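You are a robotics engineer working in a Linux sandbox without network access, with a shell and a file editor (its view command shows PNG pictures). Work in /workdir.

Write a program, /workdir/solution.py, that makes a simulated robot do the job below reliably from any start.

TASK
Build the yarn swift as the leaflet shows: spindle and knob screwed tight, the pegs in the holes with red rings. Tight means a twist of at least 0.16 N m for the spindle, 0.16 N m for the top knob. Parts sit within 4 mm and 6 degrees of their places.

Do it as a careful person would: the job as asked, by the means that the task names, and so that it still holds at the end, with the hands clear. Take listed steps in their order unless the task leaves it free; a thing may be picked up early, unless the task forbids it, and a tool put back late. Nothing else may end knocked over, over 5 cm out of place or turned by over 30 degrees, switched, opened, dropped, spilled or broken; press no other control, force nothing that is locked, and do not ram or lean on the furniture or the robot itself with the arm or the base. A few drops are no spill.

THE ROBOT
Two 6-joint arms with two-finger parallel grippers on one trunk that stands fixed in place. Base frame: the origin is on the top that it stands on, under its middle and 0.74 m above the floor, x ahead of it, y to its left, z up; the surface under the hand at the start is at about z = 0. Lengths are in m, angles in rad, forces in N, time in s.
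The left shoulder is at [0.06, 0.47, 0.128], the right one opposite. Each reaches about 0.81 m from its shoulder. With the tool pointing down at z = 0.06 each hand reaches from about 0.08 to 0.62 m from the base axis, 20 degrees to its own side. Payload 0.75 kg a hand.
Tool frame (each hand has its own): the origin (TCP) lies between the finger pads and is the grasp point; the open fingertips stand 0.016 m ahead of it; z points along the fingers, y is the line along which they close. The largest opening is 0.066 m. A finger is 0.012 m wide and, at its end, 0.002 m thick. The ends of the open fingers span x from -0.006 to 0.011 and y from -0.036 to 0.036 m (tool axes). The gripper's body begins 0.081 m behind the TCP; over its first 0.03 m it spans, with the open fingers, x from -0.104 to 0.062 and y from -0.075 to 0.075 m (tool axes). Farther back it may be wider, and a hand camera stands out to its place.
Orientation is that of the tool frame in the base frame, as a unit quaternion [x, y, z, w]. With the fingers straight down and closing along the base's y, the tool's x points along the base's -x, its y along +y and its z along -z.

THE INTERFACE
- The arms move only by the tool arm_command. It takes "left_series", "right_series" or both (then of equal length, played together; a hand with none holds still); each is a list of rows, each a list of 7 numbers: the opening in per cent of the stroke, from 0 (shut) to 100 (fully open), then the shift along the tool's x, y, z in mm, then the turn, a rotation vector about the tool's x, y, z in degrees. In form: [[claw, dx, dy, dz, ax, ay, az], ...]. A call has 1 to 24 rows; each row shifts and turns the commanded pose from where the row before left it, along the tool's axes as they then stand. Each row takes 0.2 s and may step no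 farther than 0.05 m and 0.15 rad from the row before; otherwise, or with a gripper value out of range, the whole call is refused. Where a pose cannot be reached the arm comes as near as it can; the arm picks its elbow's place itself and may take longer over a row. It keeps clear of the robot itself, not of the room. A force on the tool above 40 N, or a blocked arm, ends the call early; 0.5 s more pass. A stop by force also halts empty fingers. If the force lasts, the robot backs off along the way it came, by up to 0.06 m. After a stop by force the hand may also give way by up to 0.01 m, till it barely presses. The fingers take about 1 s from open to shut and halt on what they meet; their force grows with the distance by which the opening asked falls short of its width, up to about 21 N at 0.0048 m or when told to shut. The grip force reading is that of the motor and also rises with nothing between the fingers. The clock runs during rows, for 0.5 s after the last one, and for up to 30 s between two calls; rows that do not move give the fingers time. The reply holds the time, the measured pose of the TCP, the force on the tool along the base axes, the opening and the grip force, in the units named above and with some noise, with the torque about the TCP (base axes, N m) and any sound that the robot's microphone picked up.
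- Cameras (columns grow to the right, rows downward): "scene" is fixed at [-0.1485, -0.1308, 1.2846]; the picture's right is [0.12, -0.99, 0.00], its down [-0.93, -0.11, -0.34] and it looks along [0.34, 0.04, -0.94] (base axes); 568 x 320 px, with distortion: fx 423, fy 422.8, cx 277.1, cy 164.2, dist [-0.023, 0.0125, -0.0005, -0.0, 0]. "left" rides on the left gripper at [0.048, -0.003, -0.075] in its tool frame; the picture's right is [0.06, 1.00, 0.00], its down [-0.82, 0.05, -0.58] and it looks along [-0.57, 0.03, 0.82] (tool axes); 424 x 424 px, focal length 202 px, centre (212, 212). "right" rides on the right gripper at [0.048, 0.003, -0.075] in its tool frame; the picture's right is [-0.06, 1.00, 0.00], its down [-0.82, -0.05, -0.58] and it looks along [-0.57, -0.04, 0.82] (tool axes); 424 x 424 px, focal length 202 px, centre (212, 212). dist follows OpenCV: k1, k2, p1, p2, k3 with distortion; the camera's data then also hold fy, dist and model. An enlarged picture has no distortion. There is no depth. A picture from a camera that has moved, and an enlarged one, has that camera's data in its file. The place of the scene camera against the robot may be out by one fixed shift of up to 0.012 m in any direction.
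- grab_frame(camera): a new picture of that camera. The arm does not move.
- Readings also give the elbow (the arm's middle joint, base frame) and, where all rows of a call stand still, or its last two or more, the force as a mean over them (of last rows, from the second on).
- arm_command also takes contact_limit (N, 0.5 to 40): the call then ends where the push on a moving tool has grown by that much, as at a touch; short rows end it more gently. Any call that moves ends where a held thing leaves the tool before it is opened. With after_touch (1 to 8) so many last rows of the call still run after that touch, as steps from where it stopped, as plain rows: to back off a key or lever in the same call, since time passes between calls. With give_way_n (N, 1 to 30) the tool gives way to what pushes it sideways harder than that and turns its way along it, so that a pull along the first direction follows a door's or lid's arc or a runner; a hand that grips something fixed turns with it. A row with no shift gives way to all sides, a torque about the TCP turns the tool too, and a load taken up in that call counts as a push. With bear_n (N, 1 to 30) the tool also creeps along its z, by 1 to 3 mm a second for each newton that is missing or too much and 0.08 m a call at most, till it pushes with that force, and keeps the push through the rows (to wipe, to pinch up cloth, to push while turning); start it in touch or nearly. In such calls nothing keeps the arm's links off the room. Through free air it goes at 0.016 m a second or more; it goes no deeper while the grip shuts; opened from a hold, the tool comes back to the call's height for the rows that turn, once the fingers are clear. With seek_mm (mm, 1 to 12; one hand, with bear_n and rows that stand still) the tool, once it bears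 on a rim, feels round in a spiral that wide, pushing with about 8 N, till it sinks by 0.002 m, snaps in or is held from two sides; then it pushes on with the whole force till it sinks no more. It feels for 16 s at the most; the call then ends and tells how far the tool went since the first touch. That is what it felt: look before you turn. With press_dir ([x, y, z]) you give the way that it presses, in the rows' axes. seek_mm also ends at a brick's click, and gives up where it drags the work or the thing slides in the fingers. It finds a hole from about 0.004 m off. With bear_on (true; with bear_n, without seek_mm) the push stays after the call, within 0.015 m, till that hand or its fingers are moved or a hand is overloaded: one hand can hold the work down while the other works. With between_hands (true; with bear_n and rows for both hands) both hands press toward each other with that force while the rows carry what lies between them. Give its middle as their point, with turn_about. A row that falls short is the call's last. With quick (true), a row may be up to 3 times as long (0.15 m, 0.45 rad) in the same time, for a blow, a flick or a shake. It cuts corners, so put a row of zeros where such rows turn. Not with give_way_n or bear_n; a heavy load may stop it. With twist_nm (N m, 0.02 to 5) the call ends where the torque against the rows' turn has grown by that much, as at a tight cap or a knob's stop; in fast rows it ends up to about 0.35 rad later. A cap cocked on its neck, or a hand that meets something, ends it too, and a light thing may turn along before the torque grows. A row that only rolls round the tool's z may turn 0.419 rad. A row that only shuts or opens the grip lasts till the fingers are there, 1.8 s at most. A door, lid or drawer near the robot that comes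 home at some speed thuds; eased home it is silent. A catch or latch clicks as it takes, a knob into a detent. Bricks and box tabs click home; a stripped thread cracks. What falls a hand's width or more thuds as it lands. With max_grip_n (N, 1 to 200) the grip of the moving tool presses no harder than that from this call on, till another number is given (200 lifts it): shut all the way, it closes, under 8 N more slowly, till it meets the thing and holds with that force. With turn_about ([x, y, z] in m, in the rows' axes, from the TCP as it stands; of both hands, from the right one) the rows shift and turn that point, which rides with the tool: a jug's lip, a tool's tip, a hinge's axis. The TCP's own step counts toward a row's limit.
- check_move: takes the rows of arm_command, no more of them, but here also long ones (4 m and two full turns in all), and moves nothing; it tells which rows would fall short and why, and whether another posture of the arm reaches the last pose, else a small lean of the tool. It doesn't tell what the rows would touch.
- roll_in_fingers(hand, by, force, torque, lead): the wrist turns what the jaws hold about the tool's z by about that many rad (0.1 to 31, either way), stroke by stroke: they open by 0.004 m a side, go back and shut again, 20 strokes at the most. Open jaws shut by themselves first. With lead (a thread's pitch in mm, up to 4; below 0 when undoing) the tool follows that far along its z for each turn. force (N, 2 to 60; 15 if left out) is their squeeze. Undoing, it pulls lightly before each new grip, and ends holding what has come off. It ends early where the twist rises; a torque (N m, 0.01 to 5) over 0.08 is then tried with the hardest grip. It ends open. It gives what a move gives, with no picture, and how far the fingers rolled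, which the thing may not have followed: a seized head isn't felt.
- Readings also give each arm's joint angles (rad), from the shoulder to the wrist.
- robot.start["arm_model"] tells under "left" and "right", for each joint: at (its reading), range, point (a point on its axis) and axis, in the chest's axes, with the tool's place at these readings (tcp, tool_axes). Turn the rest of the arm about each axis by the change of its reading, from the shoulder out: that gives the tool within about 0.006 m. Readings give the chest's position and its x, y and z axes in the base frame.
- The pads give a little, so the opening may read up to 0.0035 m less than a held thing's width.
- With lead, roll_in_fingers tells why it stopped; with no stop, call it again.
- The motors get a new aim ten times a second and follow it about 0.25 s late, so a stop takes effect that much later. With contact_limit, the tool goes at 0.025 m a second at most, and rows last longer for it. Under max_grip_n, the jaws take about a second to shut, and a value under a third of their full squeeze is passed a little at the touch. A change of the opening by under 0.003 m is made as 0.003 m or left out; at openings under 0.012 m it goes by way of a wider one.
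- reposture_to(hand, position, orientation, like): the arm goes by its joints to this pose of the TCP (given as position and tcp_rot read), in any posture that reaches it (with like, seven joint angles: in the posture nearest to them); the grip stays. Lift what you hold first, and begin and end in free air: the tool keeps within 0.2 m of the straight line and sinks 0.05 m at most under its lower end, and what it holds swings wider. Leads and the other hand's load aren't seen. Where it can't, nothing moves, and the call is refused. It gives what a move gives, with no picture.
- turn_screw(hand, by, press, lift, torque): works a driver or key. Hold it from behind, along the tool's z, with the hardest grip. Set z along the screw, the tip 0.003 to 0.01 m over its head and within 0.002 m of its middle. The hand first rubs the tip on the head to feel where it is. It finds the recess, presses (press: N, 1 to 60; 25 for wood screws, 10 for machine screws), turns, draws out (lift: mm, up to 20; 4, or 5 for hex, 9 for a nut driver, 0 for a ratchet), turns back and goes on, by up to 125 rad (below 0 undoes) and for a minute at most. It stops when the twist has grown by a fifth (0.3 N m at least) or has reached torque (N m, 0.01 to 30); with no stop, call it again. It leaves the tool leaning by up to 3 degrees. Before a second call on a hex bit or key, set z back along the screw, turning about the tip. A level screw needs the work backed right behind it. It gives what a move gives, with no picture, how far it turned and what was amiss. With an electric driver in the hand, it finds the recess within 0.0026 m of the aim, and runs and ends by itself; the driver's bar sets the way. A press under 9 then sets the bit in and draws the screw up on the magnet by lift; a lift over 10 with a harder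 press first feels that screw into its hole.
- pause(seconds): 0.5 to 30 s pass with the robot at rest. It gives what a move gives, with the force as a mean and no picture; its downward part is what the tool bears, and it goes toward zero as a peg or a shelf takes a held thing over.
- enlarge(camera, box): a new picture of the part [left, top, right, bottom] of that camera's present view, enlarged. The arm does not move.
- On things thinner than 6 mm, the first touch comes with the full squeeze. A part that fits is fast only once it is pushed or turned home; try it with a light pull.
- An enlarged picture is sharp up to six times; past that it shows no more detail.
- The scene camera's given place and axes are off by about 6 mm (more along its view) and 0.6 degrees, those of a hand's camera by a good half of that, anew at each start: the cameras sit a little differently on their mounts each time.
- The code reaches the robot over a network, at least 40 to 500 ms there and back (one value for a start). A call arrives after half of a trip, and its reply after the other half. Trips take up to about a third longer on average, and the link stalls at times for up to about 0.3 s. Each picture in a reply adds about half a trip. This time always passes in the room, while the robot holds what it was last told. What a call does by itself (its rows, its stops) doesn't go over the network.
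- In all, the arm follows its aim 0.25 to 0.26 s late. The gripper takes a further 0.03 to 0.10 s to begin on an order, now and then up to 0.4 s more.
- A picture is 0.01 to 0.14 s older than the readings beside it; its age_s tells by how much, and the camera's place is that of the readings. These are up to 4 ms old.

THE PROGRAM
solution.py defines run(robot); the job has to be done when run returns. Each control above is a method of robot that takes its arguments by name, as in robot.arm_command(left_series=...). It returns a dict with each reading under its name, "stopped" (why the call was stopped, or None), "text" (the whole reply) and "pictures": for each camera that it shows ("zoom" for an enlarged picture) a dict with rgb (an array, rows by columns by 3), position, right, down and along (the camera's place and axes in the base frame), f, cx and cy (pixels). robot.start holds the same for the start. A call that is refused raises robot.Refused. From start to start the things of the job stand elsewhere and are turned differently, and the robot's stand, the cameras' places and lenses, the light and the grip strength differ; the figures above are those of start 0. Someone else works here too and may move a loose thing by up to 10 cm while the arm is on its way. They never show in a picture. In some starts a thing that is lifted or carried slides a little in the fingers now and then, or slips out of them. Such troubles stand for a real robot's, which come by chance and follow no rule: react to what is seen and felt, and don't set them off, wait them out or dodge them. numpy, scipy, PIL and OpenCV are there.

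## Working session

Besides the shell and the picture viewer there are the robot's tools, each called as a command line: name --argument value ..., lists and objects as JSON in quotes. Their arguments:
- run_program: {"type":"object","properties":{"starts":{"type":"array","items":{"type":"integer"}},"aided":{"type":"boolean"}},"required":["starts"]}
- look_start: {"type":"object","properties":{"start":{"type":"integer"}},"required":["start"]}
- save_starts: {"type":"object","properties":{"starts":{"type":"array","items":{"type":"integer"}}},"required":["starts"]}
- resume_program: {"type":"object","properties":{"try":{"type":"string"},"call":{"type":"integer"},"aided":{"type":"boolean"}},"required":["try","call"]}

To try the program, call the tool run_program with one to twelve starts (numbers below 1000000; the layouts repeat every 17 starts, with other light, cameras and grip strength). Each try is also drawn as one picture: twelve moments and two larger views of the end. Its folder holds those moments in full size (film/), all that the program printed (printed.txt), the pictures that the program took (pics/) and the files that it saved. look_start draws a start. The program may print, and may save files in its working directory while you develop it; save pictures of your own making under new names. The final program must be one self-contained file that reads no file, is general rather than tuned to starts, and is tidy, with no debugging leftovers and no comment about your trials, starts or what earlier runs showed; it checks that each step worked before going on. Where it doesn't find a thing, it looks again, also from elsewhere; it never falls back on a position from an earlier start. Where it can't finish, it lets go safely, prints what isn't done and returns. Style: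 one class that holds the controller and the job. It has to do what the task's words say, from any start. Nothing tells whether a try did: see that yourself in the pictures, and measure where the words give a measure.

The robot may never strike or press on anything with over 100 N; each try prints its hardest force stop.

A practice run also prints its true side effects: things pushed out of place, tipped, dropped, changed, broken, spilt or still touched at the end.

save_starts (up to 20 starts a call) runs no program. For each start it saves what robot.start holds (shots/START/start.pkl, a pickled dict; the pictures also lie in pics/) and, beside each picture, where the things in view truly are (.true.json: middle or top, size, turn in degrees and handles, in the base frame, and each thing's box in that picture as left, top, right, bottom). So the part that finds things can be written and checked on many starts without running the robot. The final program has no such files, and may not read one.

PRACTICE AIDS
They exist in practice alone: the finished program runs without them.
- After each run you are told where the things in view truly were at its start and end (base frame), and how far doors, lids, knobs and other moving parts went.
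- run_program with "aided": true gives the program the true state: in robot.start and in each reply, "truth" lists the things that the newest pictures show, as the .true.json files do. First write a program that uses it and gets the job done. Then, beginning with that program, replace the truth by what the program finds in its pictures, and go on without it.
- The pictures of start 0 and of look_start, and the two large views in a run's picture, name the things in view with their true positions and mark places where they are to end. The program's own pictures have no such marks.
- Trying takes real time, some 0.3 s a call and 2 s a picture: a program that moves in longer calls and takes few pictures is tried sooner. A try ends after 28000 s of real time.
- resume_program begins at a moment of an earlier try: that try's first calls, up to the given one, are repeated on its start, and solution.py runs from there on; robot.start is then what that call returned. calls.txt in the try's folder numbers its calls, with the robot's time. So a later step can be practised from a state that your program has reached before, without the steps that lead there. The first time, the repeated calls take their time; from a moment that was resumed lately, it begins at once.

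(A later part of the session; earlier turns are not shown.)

```bash
cd /workdir; cat src/d_motion.py
```

```text
# ----------------------------------------------------------------- the job

class Trouble(Exception):
    """A step did not go as planned."""


# Tool poses for the survey: x, y, z in cm; yaw, pitch and roll in degrees.
SURVEY = {
    "right": [(25, -50, 25, -80, -5, 0), (33, -44, 24, -20, -10, 15), (22, -38, 24, 10, 15, 0),
              (22, -22, 24, 0, 10, -20), (36, -22, 22, -35, -10, 10), (38, -19, 19, -70, -35, -20),
              (35, -17, 20, -60, 50, -40), (28, -6, 19, -15, 20, 0), (37, -22, 20, 50, 50, 15),
              (33, -10, 21, 50, -10, -15), (35, -25, 24, 85, -10, 20), (35, -18, 22, 90, -45, 35),
              (39, -4, 25, 180, -50, 10), (27, -18, 24, 165, -5, 0), (34, -44, 25, 150, -15, -10)],
    "left": [(27, 33, 25, 55, -15, 0), (36, 26, 24, 0, -5, -15), (21, 25, 24, -25, 10, 0),
             (21, 10, 22, 0, 10, 20), (36, 13, 22, 20, -10, -10), (37, -6, 19, 60, -30, 30),
             (38, -7, 29, 20, 40, 30), (29, 1, 18, 0, 15, 0), (32, 5, 20, -50, -10, 15),
             (35, 22, 24, -80, 0, -20), (39, 4, 26, -130, 15, -35), (27, 12, 23, -150, -5, 0),
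             (28, 16, 23, -140, -15, -40), (34, 33, 25, -135, -10, 10)],
}
TABLE = np.array([[-0.02, -0.7], [0.7, 0.5]])
SURVEYS_AT_MOST = 6
TRAVEL_ROOM = 18 * MM
OPENING = 16 * MM  # how much wider than a part the fingers are opened
# For picks in ever tighter places: that opening, the least room round the hand, and the fingers' leans in degrees.
LEEWAYS = [(OPENING, 3 * MM, (0,)), (9 * MM, 2 * MM, (0,)), (13 * MM, 2 * MM, (-12, 12)), (8 * MM, -MM, (0, -8, 8))]
STANDOFF = 60 * MM  # how far from a part the hand stops for a last look
HOVER = 40 * MM  # and how high over its place
# Where a part is sought in the fingers (mm along the tool's x and z, degrees about its y).
SLIPS = [(0, 0, 0), (3, 0, 0), (-3, 0, 0), (0, 4, 0), (0, -4, 0), (0, 0, 7), (0, 0, -7), (0, 8, 0), (0, 0, 15), (0, 0, -15)]
WIGGLES = [(0.8 * MM, 0), (1.5 * MM, 0), (3 * MM, 4), (4.5 * MM, 4), (6 * MM, 4)]  # radius and petals


def new_thing(name):
    return Record(name=name, shape=SHAPES[name], pose=None, in_tool=None, grip=None, rack=None, place=np.eye(4),
                  tight=False)


class SwiftBuilder:
    """The controller of both arms and the job that they do."""

    def __init__(self, robot):
        self.robot = robot
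        self.state = robot.start
        self.random = np.random.default_rng(0)
        self.offset = {hand: np.zeros(6) for hand in SIDES}  # true joint angles less their readings
        self.sag = {hand: np.zeros(6) for hand in SIDES}  # commands less the readings, friction aside
        self.command = {hand: self.reading(hand) for hand in SIDES}
        self.command_known = dict.fromkeys(SIDES, False)
        self.aim = {hand: self.joints(hand) for hand in SIDES}  # the joint angles last wanted
        self.lead = {hand: np.zeros(6) for hand in SIDES}  # what was added to them against friction
        self.claw = dict.fromkeys(SIDES, 100.0)
        self.told_mount = {hand: invert(self.reading(hand)) @ self.told_camera(robot.start["pictures"][hand])
                           for hand in SIDES}
        self.mount = dict(self.told_mount)
        self.lens = {hand: robot.start["pictures"][hand] for hand in SIDES}
        self.table = dict.fromkeys(SIDES)  # the table's colour in each camera
        self.bare = np.zeros(np.ceil((TABLE[1] - TABLE[0]) / CELL).astype(int))  # how often each spot was seen bare
        self.drags = {hand: [0.08] for hand in SIDES}  # torques read while a screw ran free
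        self.journey = None  # the hand that travelled last, and its goal
        self.mishaps = []  # the journeys that ended in trouble during this step
        self.holes = {}  # the places of the pegs, by arm and end
        self.surveys = 0
        self.finished = False
        self.held = dict.fromkeys(SIDES)
        self.foot = new_thing("foot")
        self.racks = [new_thing("rack") for _ in range(2)]
        self.parts = {name: new_thing(name) for name in ("pale arm", "dark arm", "spindle", "knob", "washer")}
        self.pegs = [new_thing("peg") for _ in range(4)]
        self.things = []  # those whose place is known
        self.swift = []  # those that are built in, in their order
        self.furniture = [block(np.eye(4), (-1, 1), (-1, 1), (0, 0.13)),
                          block(np.eye(4), (0.48, 1), (-1, 1), (0, 0.27))]

    def note(self, *words):
        pass

    # ---- readings

    def reading(self, hand):
        pose = shift(*self.state[f"{hand}_position"])
        pose[:3, :3] = Rotation.from_quat(self.state[f"{hand}_tcp_rot"]).as_matrix()
        return pose

    def joints(self, hand):
        return joints_for(hand, self.reading(hand)) + self.offset[hand]

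    def tool(self, hand):
        return forward(hand, self.joints(hand))

    def gap(self, hand):
        return self.state[f"{hand}_finger_gap"]

    def balls(self, hand):
        return arm_balls(hand, self.joints(hand), self.gap(hand))[0]

    # ---- commands

    def update(self, reply):
        self.state = reply
        for hand, thing in self.held.items():
            if thing and self.gap(hand) < thing.grip.width / 2 - MM:
                self.held[hand] = None
                thing.pose = shift(*carry(thing.pose, thing.shape.middle)[:2], 0) @ turn("z", yaw_of(thing.pose)) \
                    @ RESTS[thing.name][0]
                raise Trouble(f"the {thing.name} slipped out of the {hand} hand")
            if thing:
                thing.pose = self.tool(hand) @ thing.in_tool

    def rows_for(self, hand, poses):
        steps = [step_of(invert(a) @ b) for a, b in zip([self.command[hand], *poses], poses)]
        return [[self.claw[hand], *np.round(np.r_[step[:3] / MM, step[3:] / DEG], 5).tolist()] for step in steps]

    def play(self, hand, poses, **options):
        """Command the poses in turn. Returns why the arm stopped early, or None."""
        for first in range(0, len(poses), 24):
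            batch = poses[first:first + 24]
            self.state = self.robot.arm_command(**{f"{hand}_series": self.rows_for(hand, batch)}, **options)
            stop = self.state["stopped"] or ("out of reach" if "out of reach" in self.state["text"] else None)
            self.command[hand] = batch[-1]
            if stop:
                self.note("stop", hand, stop[:150])
                self.command[hand], self.aim[hand] = self.reading(hand), self.joints(hand)
                self.command_known[hand] = "now the measured one" in stop
                row = re.search(r"row (\d+).*on the row's line", stop)
                if row:
                    end = batch[int(row.group(1)) - 1]
                    along = unit(batch[-1][:3, 3] - batch[max(int(row.group(1)) - 4, 0)][:3, 3])
                    behind = along * (along @ (self.command[hand] - end)[:3, 3])
                    self.command[hand] = shift(*behind) @ end
            self.update(self.state)
            if stop:
                return stop
        return None

    def commands_for(self, hand, path):
        """Command poses for a path of true joint angles, in steps that a row allows."""
        poses, last = [], joints_for(hand, self.command[hand])
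        for q in path:
            q = q - self.offset[hand] + self.sag[hand]
            step = step_of(invert(forward(hand, last)) @ forward(hand, q))
            count = 1 + int(max(np.linalg.norm(step[:3]) / 0.045, np.linalg.norm(step[3:]) / 0.14))
            poses += [forward(hand, between) for between in np.linspace(last, q, count + 1)[1:]]
            last = q
        return poses

    def follow(self, hand, path, **options):
        return self.play(hand, self.commands_for(hand, path), **options)

    def set_gap(self, hand, gap):
        claw = float(np.clip(100 * gap / FULL_GAP, 0, 100))
        if claw != self.claw[hand]:
            self.claw[hand] = claw
            self.play(hand, [self.command[hand]])

    def pin_command(self, hand):
        """After a stop the commanded pose is only roughly known: set it anew, in free air."""
        if not self.command_known[hand]:
            pose = self.command[hand]
            try:
                self.update(self.robot.reposture_to(
                    hand=hand, position=pose[:3, 3].tolist(), like=self.state[f"{hand}_joint angles"],
                    orientation=Rotation.from_matrix(pose[:3, :3]).as_quat().tolist()))
            except self.robot.Refused:
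                return
            self.command_known[hand] = True

    # ---- keeping clear

    def obstacles(self, without=()):
        things = [thing for thing in self.things if not any(thing is other for other in without)]
        return robot_blocks() + self.furniture + [item for thing in things for item in thing.shape.blocks(thing.pose)]

    def room_test(self, hand, gap=None, without=None, floor=0.02):
        """A function that gives the least distance from anything at given joint angles.

        With a gap it is for planning: the hand counts as empty, and the other arm as out of the way."""
        load = self.held[hand] if gap is None else None
        blocks = self.obstacles([load, without]) + [block(np.eye(4), (-1, 1), (-1, 1), (-1, floor))]
        other = self.balls(OTHER[hand]) if gap is None else None

        def room(q):
            balls, tool = arm_balls(hand, q, self.gap(hand) if gap is None else gap)
            least = np.inf
            if load:
                skin = np.c_[carry(tool @ load.in_tool, load.shape.skin), np.zeros(len(load.shape.skin))]
                least = ball_distance(skin, balls[-9:])
                balls = np.vstack([balls, skin])
            if other is not None:
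                least = min(least, ball_distance(balls, other))
            return min(least, (distances(blocks, balls[:, :3]) - balls[:, 3]).min())
        return room

    def within_range(self, hand, pose, spare=0.0):
        """The joint angles for pose, or None where the arm can't take it."""
        q = joints_for(hand, pose)
        low, high = joint_range(hand)
        read = q - self.offset[hand]
        return q if (read > low + spare).all() and (read < high - spare).all() else None

    def route(self, hand, goal):
        """Joint angles to pass through so that the arm and its load touch nothing."""
        start, room = self.joints(hand), self.room_test(hand)
        ends = [(q, room(q) - 3 * MM) for q in (start, goal)]
        low, high = joint_range(hand) + self.offset[hand]

        def free(a, b):
            count = 2 + int(np.abs((b - a) * (1, 1, 1, 0.6, 0.6, 0.4)).sum() / 0.04)
            for q in self.random.permutation(np.linspace(a, b, count)):
                if room(q) < min(TRAVEL_ROOM, *(need + 0.03 * np.abs(q - end).max() for end, need in ends)):
                    return False
            return True

        def raised(q, height):
            return np.clip(joints_for(hand, shift(0, 0, height) @ forward(hand, q)), low, high)

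        if free(start, goal):
            return [goal]
        trees = [[[start]], [[goal]]]
        for attempt in range(240):
            near, far = trees[attempt % 2], trees[1 - attempt % 2]
            if attempt < 8:
                q = raised(near[0][0], 0.04 * (1 + attempt // 2))
            else:
                q = raised(start + self.random.uniform() * (goal - start), self.random.uniform(0, 0.2))
                q = np.clip(q + self.random.normal(size=6) * (0.2, 0.1, 0.1, 0.2, 0.2, 0.6), low, high)
            nearest = [sorted(tree, key=lambda branch: np.abs(branch[-1] - q).sum())[:3] for tree in (near, far)]
            branch = next((branch + [q] for branch in nearest[0] if free(branch[-1], q)), None)
            if branch:
                near.append(branch)
                rest = next((rest for rest in nearest[1] if free(rest[-1], q)), None)
                if rest:
                    path = (branch + rest[::-1])[::1 if attempt % 2 == 0 else -1]
                    for index in range(len(path) - 2, 0, -1):
                        if free(path[index - 1], path[index + 1]):
                            del path[index]
                    return path[1:]
        raise Trouble(f"no free way for the {hand} arm")

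    # ---- moving

    def travel(self, hand, goal):
        """Go to the joint angles goal through free air."""
        if goal is None or self.room_test(hand, floor=0)(goal) < MM:
            raise Trouble(f"the {hand} arm can't get to its goal")
        self.journey = hand, goal
        self.pin_command(hand)
        corners = [self.joints(hand)] + self.route(hand, goal)
        path = []
        for a, b in zip(corners, corners[1:]):
            probes = [forward(hand, q) for q in np.linspace(a, b, 9)]
            steps = np.array([step_of(invert(p) @ r) for p, r in zip(probes, probes[1:])])
            rows = 8 * max(np.linalg.norm(steps[:, :3], axis=1).max() / 0.035,
                           np.linalg.norm(steps[:, 3:], axis=1).max() / 0.135)
            pace = np.r_[0.4, np.ones(int(np.ceil(max(rows - 1.2, 0)))), 0.6, 0.25]
            path += [a + (b - a) * share for share in np.cumsum(pace) / pace.sum()]
        stop = self.follow(hand, path)
        if stop:
            raise Trouble(f"the {hand} arm was stopped on its way: {stop}")
        moved = np.clip((corners[-1] - corners[-2]) / 0.02, -1, 1)
        self.sag[hand] += 0.7 * (goal - self.joints(hand) - FRICTION * moved)
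        self.aim[hand], self.lead[hand] = self.joints(hand), FRICTION * moved

    def land(self, hand, pose, point=(0, 0, 0), away=UP, within=1.2 * MM):
        """Come to rest at pose, always from the same side, till the tool's point is within this of its line."""
        room = self.room_test(hand)
        for attempt in range(9):
            wanted = shift(*away * (6 * MM if attempt == 0 and within < MM else 0)) @ pose
            goal = joints_for(hand, wanted)
            back = joints_for(hand, shift(*0.012 * away) @ wanted) - goal
            backs = [np.sign(back + 1e-3 * SIDES[hand]) * np.maximum(np.abs(back), least) * (side, 1, 1, 1, 1, 1)
                     for least in (0.032, 0.02) for side in (1, -1)]
            back = max(backs, key=lambda back: min(room(goal + back), 4 * MM))
            self.aim[hand], self.lead[hand] = goal, -FRICTION * np.sign(back)
            path = [goal + self.lead[hand] + back * share for share in (1, 1, 0.7, 0.45, 0.25, 0.1, 0, 0)]
            stop = self.follow(hand, path)
            if stop:
                raise Trouble(f"the {hand} arm was stopped near its goal: {stop}")
            miss = carry(self.tool(hand), point) - carry(pose, point)
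            self.note("  land", miss / MM)
            if max(np.linalg.norm(np.cross(miss, away)), 0.4 * abs(miss @ away)) < within * (1 + 0.1 * attempt):
                return
            self.sag[hand] += max(0.9 / (1 + attempt), 0.3) * (goal - self.joints(hand))

    def trace(self, hand, poses, **options):
        """Pass through the tool poses, leading each joint against its friction."""
        path = []
        for pose in poses:
            q = joints_for(hand, pose)
            self.lead[hand] = np.clip(15 * (q - self.aim[hand]), -FRICTION, FRICTION)
            self.aim[hand] = q
            path.append(q + self.lead[hand])
        return self.follow(hand, path, **options)

    def slide(self, hand, way, step=6 * MM, **options):
        """Shift the tool along a straight line, by this much in each row."""
        start, count = forward(hand, self.aim[hand]), int(np.ceil(np.linalg.norm(way) / step))
        return self.trace(hand, [shift(*way * (index + 1) / count) @ start for index in range(count)], **options)

    def relax(self, hand):
        """Stop pressing: command the place where the tool is."""
        self.aim[hand], self.lead[hand] = self.joints(hand), np.zeros(6)
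        self.follow(hand, [self.aim[hand]])

    def park(self, hand):
        room = self.room_test(hand)
        goals = [joints_for(hand, pointing([x, 0.54 * SIDES[hand], 0.28], yaw * DEG)) for x in (0.27, 0.35) for yaw in (0, 90, -90)]
        if all(np.abs(goal - self.joints(hand)).max() > 0.1 for goal in goals):
            self.travel(hand, max(goals, key=lambda goal: min(room(goal), TRAVEL_ROOM)))

    # ---- looking

    @staticmethod
    def told_camera(shot):
        pose = shift(*shot["position"])
        pose[:3, :3] = Rotation.from_matrix(np.transpose([shot["right"], shot["down"], shot["along"]])).as_matrix()
        return pose

    def place_camera(self, picture):
        """Give the picture its true camera pose and that of the tool."""
        read = joints_for(picture.hand, picture.told @ invert(self.told_mount[picture.hand]))
        picture.tool = forward(picture.hand, read + self.offset[picture.hand])
        picture.camera = picture.tool @ self.mount[picture.hand]

    def photograph(self, hand, point=None, radius=0.0):
        """A picture by this hand's camera, enlarged to the ball of radius round point if that is given."""
        whole = self.lens[hand]
        if point is None:
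            shot = self.robot.grab_frame(camera=hand)["pictures"][hand]
        else:
            view = Record(camera=self.tool(hand) @ self.mount[hand], f=whole["f"], centre=(whole["cx"], whole["cy"]))
            place, depth = project(view, point)
            side = whole["rgb"].shape[0]
            half = int(np.clip(1.15 * whole["f"] * radius / max(depth, 0.02), side / 12 + 1, side / 2))
            left, top = np.clip(place - half, 0, side - 2 * half).astype(int).tolist()
            shot = self.robot.enlarge(camera=hand, box=[left, top, left + 2 * half, top + 2 * half])["pictures"]["zoom"]
        picture = Record(hand=hand, rgb=np.asarray(shot["rgb"]), f=shot["f"], told=self.told_camera(shot),
                         centre=np.array([shot["cx"], shot["cy"]]) - 0.5,
                         robot=np.vstack([self.balls(side) for side in SIDES]), table=self.table[hand])
        picture.tone = np.log(cv2.GaussianBlur(picture.rgb.astype(np.float32), (0, 0), 0.7) + 25)
        self.place_camera(picture)
        return picture

    def survey(self):
        """Pictures of the whole table by the hands that are empty."""
        pictures = []
        self.surveys += 1
        for hand in SIDES:
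            if self.held[hand]:
                continue
            self.park(OTHER[hand])
            self.set_gap(hand, FULL_GAP)
            for x, y, z, yaw, pitch, roll in SURVEY[hand]:
                pose = pointing(np.array([x, y, z]) / 100, yaw * DEG, pitch * DEG) @ turn("x", roll * DEG)
                q = self.within_range(hand, pose)
                if q is not None and self.room_test(hand)(q) > TRAVEL_ROOM:
                    self.travel(hand, q)
                    pictures.append(self.photograph(hand))
                    pictures[-1].mount = invert(self.reading(hand)) @ pictures[-1].told
        return pictures

    def calibrate(self, pictures):
        """Fit the joints' offsets and the cameras' mounts so that the pictures agree. Returns the points seen."""
        for hand in SIDES:
            steps = [step_of(invert(self.told_mount[hand]) @ item.mount) for item in pictures if item.hand == hand]
            self.told_mount[hand] = self.told_mount[hand] @ nudge(np.mean(steps, 0))
        matches = match_pictures(pictures)
        spread = np.repeat([0.04, 0.004, 0.006], [6, 3, 3])

        def misses(values):
            for hand, own in zip(SIDES, values.reshape(2, -1) * spread):
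                self.offset[hand], self.mount[hand] = own[:6], self.told_mount[hand] @ nudge(own[6:])
            for picture in pictures:
                self.place_camera(picture)
            return meet(np.array([picture.camera for picture in pictures]), matches)

        values = np.zeros(24)
        for scale in (50e-3, 25e-3, 12e-3, 6e-3, 3e-3, 2e-3, 2e-3, 2e-3):
            miss = misses(values)[3]
            slopes = np.array([(misses(values + 1e-4 * axis)[3] - miss) / 1e-4 for axis in np.eye(24)])
            weights = min(1, 300 / max(len(miss), 1)) / (scale**2 + miss**2)
            values -= np.linalg.solve(slopes * weights @ slopes.T + np.eye(24), slopes @ (weights * miss) + values)
        points, _, sine, miss = misses(values)
        good = np.abs(miss) < 3e-3
        self.note("calibration", len(pictures), len(miss), good.sum(), (values.reshape(2, -1) * spread / MM).round(1))
        if good.sum() < 100:
            raise Trouble("the pictures show too little to calibrate the arms")
        return points[good & (sine > 0.25)]

    def go_to_view(self, hand, point, distance, without=(), unlike=(), slant=30 * DEG):
        """Bring the camera to where it sees point, from a direction unlike the given ones. Returns that direction."""
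        now, room, options = self.joints(hand), self.room_test(hand), []
        aim = np.array([-np.sin(10 * DEG), 0, np.cos(10 * DEG)])
        for away, yaw, pitch in itertools.product((1, 0.8, 1.35, 1.8), range(0, 360, 15), (-45, -30, -10, 10, 25, 40, 55)):
            pose = pointing(point, yaw * DEG, pitch * DEG) @ shift(*-(self.mount[hand][:3, 3] + away * distance * aim))
            q = self.within_range(hand, pose, 0.03)
            sight = pose[:3, :3] @ aim
            if q is not None and all(sight @ other < np.cos(38 * DEG) for other in unlike):
                cost = 0.5 * np.abs(q - now).max() + 3 * abs(away - 1) + 3 * abs(np.arccos(-sight[2]) - slant)
                options.append((cost, q, sight, away * distance))
        blocks, other = self.obstacles([*without, self.held[hand]]), self.balls(OTHER[hand])
        for _, q, sight, length in sorted(options, key=lambda option: option[0]):
            line = np.c_[point - np.outer(np.linspace(0.015, length, 30), sight), np.zeros(30)]
            if min(distances(blocks, line[:, :3]).min(), ball_distance(line, other)) > 4 * MM \
                    and room(q) > TRAVEL_ROOM + 5 * MM:
                self.travel(hand, q)
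                return sight
        return None
```

```bash
cd /workdir; cat src/f_plan.py src/g_handle.py
```

```text
    # ---- planning

    def posture_cost(self, hand, tool):
        """How awkward the tool pose is for the arm; infinite out of its range."""
        q = self.within_range(hand, tool, 0.01)
        if q is None:
            return np.inf
        low, high = joint_range(hand) + self.offset[hand]
        shunned = sum(np.exp(-((q - goal)**2).sum() / 0.2) for side, goal in self.mishaps if side == hand)
        return 0.4 * np.exp(-np.minimum(q - low, high - q) / 0.08).sum() + 0.1 * abs(q[3]) + 0.03 * abs(q[5]) + shunned

    def best_grasp(self, hand, thing, pose, grip, rise, screwing=False, leeway=LEEWAYS[0]):
        """The best way for this hand to have this grip on the thing at pose and to lift it by rise, or None."""
        opening, margin, leans = leeway
        pads, gap, options = grip.tool @ shift(0, 0, 8 * MM), grip.width + opening, []
        for angle, lean in itertools.product(range(0, 360, 15 if thing.shape.round else 180), leans):
            spin = turn("z", angle * DEG) @ pads @ turn("x", lean * DEG) @ invert(pads)
            tool = pose @ spin @ grip.tool
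            cost = grip.cost + 0.5 * (1 + tool[2, 2]) + self.posture_cost(hand, tool)
            if screwing and cost < np.inf:
                cost += abs(joints_for(hand, tool)[5] + STROKE / 2)
            options.append((cost, spin, tool))
        floor = min(carry(pose, thing.shape.skin)[:, 2].min(), 5 * MM) - 6 * MM
        best, room = None, None
        for cost, spin, tool in sorted(options, key=lambda option: option[0]):
            if cost >= (best.cost if best else np.inf):
                break
            room = room or self.room_test(hand, gap, thing, floor)
            stations = [tool, shift(0, 0, rise) @ tool, tool @ shift(0, 0, -STANDOFF), tool @ shift(0, 0, -STANDOFF / 2)]
            if screwing:
                stations += [tool @ turn("z", roll - joints_for(hand, tool)[5]) for roll in np.linspace(-1, 1, 7) * STROKE / 2]
            least = np.inf
            for station in stations:
                q = self.within_range(hand, station, 0.01) if least >= margin else None
                least = -1 if q is None else min(least, room(q))
            if least >= margin:
                tips = tool_balls(tool, gap)[:, :3]
                cost += 4 * MM / max(least, MM + least / 2) + 0.3 * (~self.is_bare(tips[tips[:, 2] < 13 * MM])).sum()
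                if not best or cost < best.cost:
                    best = Record(cost=cost, hand=hand, grip=grip, spin=spin, gap=gap)
        return best

    def grasps(self, thing, pose, leeway=LEEWAYS[0]):
        found = [self.best_grasp(hand, thing, pose, grip, 35 * MM, False, leeway) for hand in SIDES for grip in GRIPS[thing.name]]
        return sorted(filter(None, found), key=lambda grasp: grasp.cost)

    def picks(self, thing):
        """The grasps that the thing can be taken with, or the one that it is held with."""
        if self.holder(thing):
            return [Record(cost=0.0, hand=self.holder(thing), grip=thing.grip)]
        return next(filter(None, (self.grasps(thing, thing.pose, leeway) for leeway in LEEWAYS)), [])

    def puts(self, thing, pose):
        """The grasps with which the thing can be built in at pose."""
        found = [self.best_grasp(hand, thing, pose, grip, SEATS[thing.name].depth + HOVER, thing.name in SCREWS)
                 for hand in SIDES for grip in GRIPS[thing.name] if grip.final]
        return sorted(filter(None, found), key=lambda grasp: grasp.cost)

    def meeting(self, thing, pick, put):
        """Where one hand can pass the thing to the other: the giver's joint angles and the taker's spin, or None."""
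        def sweep(tool, width):
            return np.vstack([tool_balls(tool, width)] + [tool_balls(tool @ shift(0, 0, -back), width + OPENING)
                                                          for back in (0, 0.015, 0.03, 0.05)])

        giving = sweep(pick.grip.tool, pick.grip.width)
        spins = [turn("z", spin * DEG) for spin in range(0, 360, 45 if thing.shape.round else 180)]
        spins = [(spin, ball_distance(giving, sweep(spin @ put.grip.tool, put.grip.width))) for spin in spins]
        spins = [(spin, room) for spin, room in spins if room > 2 * MM]
        random, options = np.random.default_rng(0), []
        for _ in range(1500 if spins else 0):
            *point, yaw, pitch, roll = random.uniform((0.22, -0.15, 0.17, -np.pi, 0, -np.pi), (0.4, 0.15, 0.27, np.pi, 1.6, np.pi))
            giver = pointing(point, yaw, pitch) @ turn("z", roll)
            cost = self.posture_cost(pick.hand, giver) + self.posture_cost(pick.hand, giver @ shift(0, 0, -STANDOFF))
            for spin, room in spins if cost < np.inf else ():
                taker = giver @ invert(pick.grip.tool) @ spin @ put.grip.tool
                more = self.posture_cost(put.hand, taker) + self.posture_cost(put.hand, taker @ shift(0, 0, -STANDOFF))
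                options.append((cost + more + 4 * MM / room + giver[2, 2] + taker[2, 2] + 3 * point[2], giver, taker, spin))
        blocks = self.obstacles([thing])
        for cost, giver, taker, spin in sorted(options, key=lambda option: option[0])[:40]:
            arms = [(hand, joints_for(hand, tool @ shift(0, 0, -back)))
                    for hand, tool in ((pick.hand, giver), (put.hand, taker)) for back in (0, STANDOFF)]
            first, second = (arm_balls(*arms[index], FULL_GAP)[0][-14:] for index in (0, 2))
            skin = carry(giver @ invert(pick.grip.tool), thing.shape.skin)
            if cost < np.inf and min(self.room_test(hand, FULL_GAP, thing)(q) for hand, q in arms) > 0.025 \
                    and min(ball_distance(first, second), distances(blocks, skin).min(), skin[:, 2].min() - 0.03) > 0.025:
                return Record(q=arms[0][1], spin=spin)
        return None

    def best_way(self, thing, picks, puts):
        """The best pair of a pick and a put, by one hand or with a handover, or None."""
        pairs = [(pick.cost + put.cost + 1.5 * (pick.hand != put.hand), pick, put) for pick in picks for put in puts
                 if pick.hand != put.hand and thing.name != "washer" or pick.hand == put.hand and pick.grip is put.grip]
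        for index, (cost, pick, put) in enumerate(sorted(pairs, key=lambda pair: pair[0])):
            meeting = self.meeting(thing, pick, put) if pick.hand != put.hand and index < 30 else None
            if meeting or pick.hand == put.hand:
                return Record(cost=cost, pick=pick, put=put, meeting=meeting)
        return None

    def free_spots(self, thing, keep_off):
        """Poses in which the thing could lie on the bare table, the nearest first."""
        shape = thing.shape
        rest = resting(thing.name, *{"spindle": (14.5, 90), "peg": (9, 88)}.get(thing.name, (shape.middle[2] / MM,)))
        skin = carry(rest, shape.skin)
        round_it = np.vstack([skin + [x, y, 0] for x in (-0.02, 0, 0.02) for y in (-0.02, 0, 0.02)])
        blocks, spots = self.obstacles([thing]) + list(keep_off), []
        yaws = range(0, 1 if thing.name in ("washer", "knob") else 180, 15)
        for x, y, yaw in itertools.product(np.arange(0.14, 0.5, 0.02), np.arange(-0.56, 0.44, 0.02), yaws):
            place = shift(x, y, 0) @ turn("z", yaw * DEG)
            if self.is_bare(place[:3, 3]) and self.is_bare(carry(place, round_it)).all():
                room = distances(blocks, carry(place, skin)).min()
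                if room > 0.025:
                    far = np.linalg.norm(place[:2, 3] - thing.pose[:2, 3]) + np.linalg.norm(place[:2, 3] - self.foot.pose[:2, 3])
                    spots.append((far + 0.008 / room, place @ rest))
        spots = sorted(spots, key=lambda spot: spot[0])
        while spots:
            yield spots[0][1]
            spots = [spot for spot in spots if np.linalg.norm(spot[1][:2] - spots[0][1][:2]) > 0.05]

    def cross_yaw(self):
        """The way to lay the pale arm so that both arms lie clear and every part can be brought to its place."""
        arms = [self.parts["pale arm"], self.parts["dark arm"]]
        blocks, options = self.obstacles([self.foot, *self.parts.values()]), []
        for yaw in np.arange(0, 180, 4) * DEG:
            seats = [shift(*self.foot.pose[:3, 3]) @ turn("z", yaw) @ SEATS[arm.name].place for arm in arms]
            skin = np.vstack([carry(seat, arms[0].shape.skin) for seat in seats])
            room = min(distances(blocks, skin + height * UP).min() for height in (0, 0.03, 0.06))
            if room > 6 * MM:
                options.append((0.03 / min(room, 0.06), yaw, seats))
        best = (np.inf, None)
        for cost, yaw, seats in sorted(options, key=lambda option: option[0])[:30]:
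            with self.supposing(arms):
                for thing, seat in zip(arms, seats):
                    if cost < best[0]:
                        cost += self.effort(thing, seat)
                        thing.pose = seat
                if cost < best[0] and self.known(self.parts["knob"]):
                    cost += 0.5 * min([pick.cost for pick in self.picks(self.parts["knob"])] + [40])
                for seat, side in itertools.product(seats, (-1, 1)):
                    hole = seat @ shift(side * 0.15, 0, 0) @ SEATS["peg"].place
                    if cost < best[0]:
                        cost += 0.5 * min([put.cost for put in self.puts(self.pegs[0], hole)] + [40])
            best = min(best, (cost, yaw), key=lambda item: item[0])
        self.note("cross", best)
        if best[1] is None:
            raise Trouble("the arms have no room on the foot")
        return best[1]

    @contextlib.contextmanager
    def supposing(self, things):
        """Within this, the things' poses may be changed on trial."""
        poses = [thing.pose for thing in things]
        try:
            yield
        finally:
            for thing, pose in zip(things, poses):
                thing.pose = pose

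    def effort(self, thing, pose):
        """Roughly how hard it is to bring the thing to pose."""
        picks, puts = self.picks(thing) if self.known(thing) else [], self.puts(thing, pose)
        costs = [pick.cost + put.cost + 2.5 * (pick.hand != put.hand or pick.grip is not put.grip)
                 for pick in picks for put in puts]
        return min(costs + [put.cost + 20 for put in puts] + [100])

    def can_screw(self, foot, margin):
        """Whether the screws can be turned with the foot at this pose, and anywhere within margin of it."""
        return all(any(all(self.best_grasp(hand, self.parts[name], shift(x, y, 0) @ foot @ SEATS[name].place, GRIPS[name][0],
                                           10 * MM + HOVER, True) for x, y in margin * np.array([(-1, 0), (1, 0), (0, -1), (0, 1)]))
                       for hand in SIDES) for name in SCREWS if not self.parts[name].tight)

    def best_shove(self):
        """How to push the foot a short way to where its screws can be turned: the hand, its pose and the way."""
        blocks, centre = self.obstacles(self.swift), self.foot.pose[:3, 3]
        skin = np.vstack([carry(thing.pose, thing.shape.skin) for thing in self.swift]
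                         + [ring_points(centre + 0.015 * UP, 0.075, 36)[0]])
        for length, angle in itertools.product((0.02, 0.03, 0.04, 0.06, 0.08, 0.11), np.arange(0, 360, 15) * DEG):
            ahead = np.array([np.cos(angle), np.sin(angle), 0])
            if distances(blocks, skin + length * ahead).min() < 5 * MM \
                    or not self.can_screw(shift(*length * ahead) @ self.foot.pose, 8 * MM):
                continue
            for pitch, hand, side, behind in itertools.product((0, -20, 20, -35, 35), SIDES, (0, np.pi), (0.08, 0.09, 0.1)):
                tool = pointing(centre - behind * ahead + 0.014 * UP, angle + side, pitch * DEG) @ shift(*-FINGERTIP)
                room, beside = self.room_test(hand, FULL_GAP, None, 0), self.room_test(hand, FULL_GAP, self.foot, 0)
                qs = [self.within_range(hand, pose, 0.01) for pose in (
                    tool, tool @ shift(0, 0, -STANDOFF), shift(*(length + 0.015) * ahead) @ tool)]
                if all(q is not None for q in qs) and min(room(qs[0]), room(qs[1]), beside(qs[2])) > 4 * MM:
                    balls = tool_balls(tool, FULL_GAP)
                    gap = (distances(self.foot.shape.blocks(self.foot.pose), balls[:, :3]) - balls[:, 3]).min()
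                    return hand, tool, (length + gap + 4 * MM) * ahead
        raise Trouble("the foot stands where the screws can't be turned")

    # ---- handling

    def last_look(self, hand, thing):
        """The thing's pose as this hand's camera sees it now."""
        picture = self.photograph(hand, carry(thing.pose, thing.shape.middle), min(thing.shape.size, 0.06) + 0.012)
        pose, score = grade([picture], thing.shape, thing.pose, self.blocks_of([thing]), 3)
        self.note("last look", thing.name, round(score, 2), step_of(invert(thing.pose) @ pose) / ([MM] * 3 + [DEG] * 3))
        if score < DIM:
            raise Trouble(f"the {thing.name} is no longer where it was")
        return pose

    def reach_in(self, hand, tool):
        """Bring the open fingers to the pose tool, along its z axis."""
        self.land(hand, tool @ shift(0, 0, -34 * MM), FINGERTIP, -tool[:3, 2])
        self.advance(hand, tool)

    def advance(self, hand, tool):
        ahead = tool[:3, 2]
        for _ in range(3):
            short = (tool - self.tool(hand))[:3, 3] @ ahead
            if abs(short) < 1.3 * MM or self.slide(hand, short * ahead, contact_limit=12):
                break
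        self.note("reached", (invert(tool) @ self.tool(hand))[:3, 3] / MM)
        if (tool - self.tool(hand))[:3, 3] @ ahead > 4 * MM:
            raise Trouble(f"the {hand} fingers met something")

    def close_on(self, hand, thing, pose, grip):
        """Shut the fingers on the thing at pose and check that they have it."""
        gap = self.gap(hand)
        self.set_gap(hand, 0)
        self.note("gap", thing.name, self.gap(hand) / MM)
        if not -4 * MM < self.gap(hand) - grip.width < 2.5 * MM:
            self.set_gap(hand, gap)
            raise Trouble(f"the {hand} fingers missed the {thing.name}")
        miss = (invert(self.tool(hand)) @ pose @ grip.tool)[:3, 3]
        self.held = {side: None if other is thing else other for side, other in self.held.items()}
        self.held[hand] = thing
        thing.grip, thing.in_tool, thing.rack = grip, shift(miss[0], 0, miss[2]) @ invert(grip.tool), None
        self.update(self.state)

    def grasp(self, thing, plan, spin):
        hand, grip = plan.hand, plan.grip
        self.set_gap(hand, plan.gap)
        self.travel(hand, joints_for(hand, thing.pose @ spin @ grip.tool @ shift(0, 0, -STANDOFF)))
        pose = self.last_look(hand, thing) @ spin
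        self.reach_in(hand, pose @ grip.tool)
        self.close_on(hand, thing, pose, grip)

    def back_off(self, hand, gap):
        """Open the fingers and draw them back."""
        self.relax(hand)
        self.held[hand] = None
        self.set_gap(hand, gap)
        self.slide(hand, -STANDOFF * self.tool(hand)[:3, 2], 10 * MM)

    def inspect(self, hand):
        """Measure how the thing lies in the fingers."""
        thing = self.held[hand]
        picture = self.photograph(hand, carry(thing.pose, thing.shape.middle), min(thing.shape.size, 0.05) + 0.01)
        frame = picture.tool @ shift(0, 0, 8 * MM)
        spread = (4 * MM, MM, 4 * MM, 0.06 if thing.name == "peg" else 0.01, 0.08, 0.01)
        best, quality = None, 0.0
        for x, z, pitch in SLIPS:
            guess = frame @ shift(x * MM, 0, z * MM) @ turn("y", pitch * DEG) @ invert(frame) @ picture.tool @ thing.in_tool
            pose, score = fit([picture], thing.shape, guess, spread, frame=frame)
            if score > quality + 0.03:
                best, quality = pose, score
            if quality > PLAIN:
                break
        if quality < DIM:
            raise Trouble(f"the {thing.name} can't be made out in the fingers")
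        self.note("in hand", thing.name, round(quality, 2),
                  step_of(invert(picture.tool) @ best @ thing.grip.tool) / ([MM] * 3 + [DEG] * 3))
        thing.in_tool = invert(picture.tool) @ best
        self.update(self.state)

    def pick_up(self, thing, pick):
        self.park(OTHER[pick.hand])
        self.grasp(thing, pick, pick.spin)
        self.slide(pick.hand, 35 * MM * UP)
        self.inspect(pick.hand)

    def hand_over(self, thing, way):
        giver, taker = way.pick.hand, way.put.hand
        self.travel(giver, way.meeting.q)
        self.grasp(thing, way.put, way.meeting.spin)
        self.back_off(giver, way.pick.grip.width + OPENING)
        self.park(giver)
        self.inspect(taker)

    def carry_along(self, thing, way):
        """Get the thing into the hand that is to put it down."""
        if not self.holder(thing):
            self.pick_up(thing, way.pick)
        if way.meeting:
            self.hand_over(thing, way)

    def holder(self, thing):
        return next((hand for hand in SIDES if self.held[hand] is thing), None)

    def lower(self, hand, level, press=4 * MM):
        """Lower the held thing till it bears on something. Returns how far its origin then is above level."""
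        while True:
            high = self.held[hand].pose[2, 3] - level
            lag = (self.tool(hand) - forward(hand, self.aim[hand]))[2, 3]
            if lag > press or high < -8 * MM or self.slide(hand, (lag - press - 2 * MM) * UP, 3 * MM):
                return high

    def put_down(self, hand, pose):
        thing = self.held[hand]
        tool = pose @ invert(thing.in_tool)
        self.travel(hand, joints_for(hand, shift(0, 0, 30 * MM) @ tool))
        self.trace(hand, [shift(0, 0, height * MM) @ tool for height in (24, 18, 12, 8)])
        self.lower(hand, pose[2, 3], 2.5 * MM)
        self.back_off(hand, thing.grip.width + OPENING)
```

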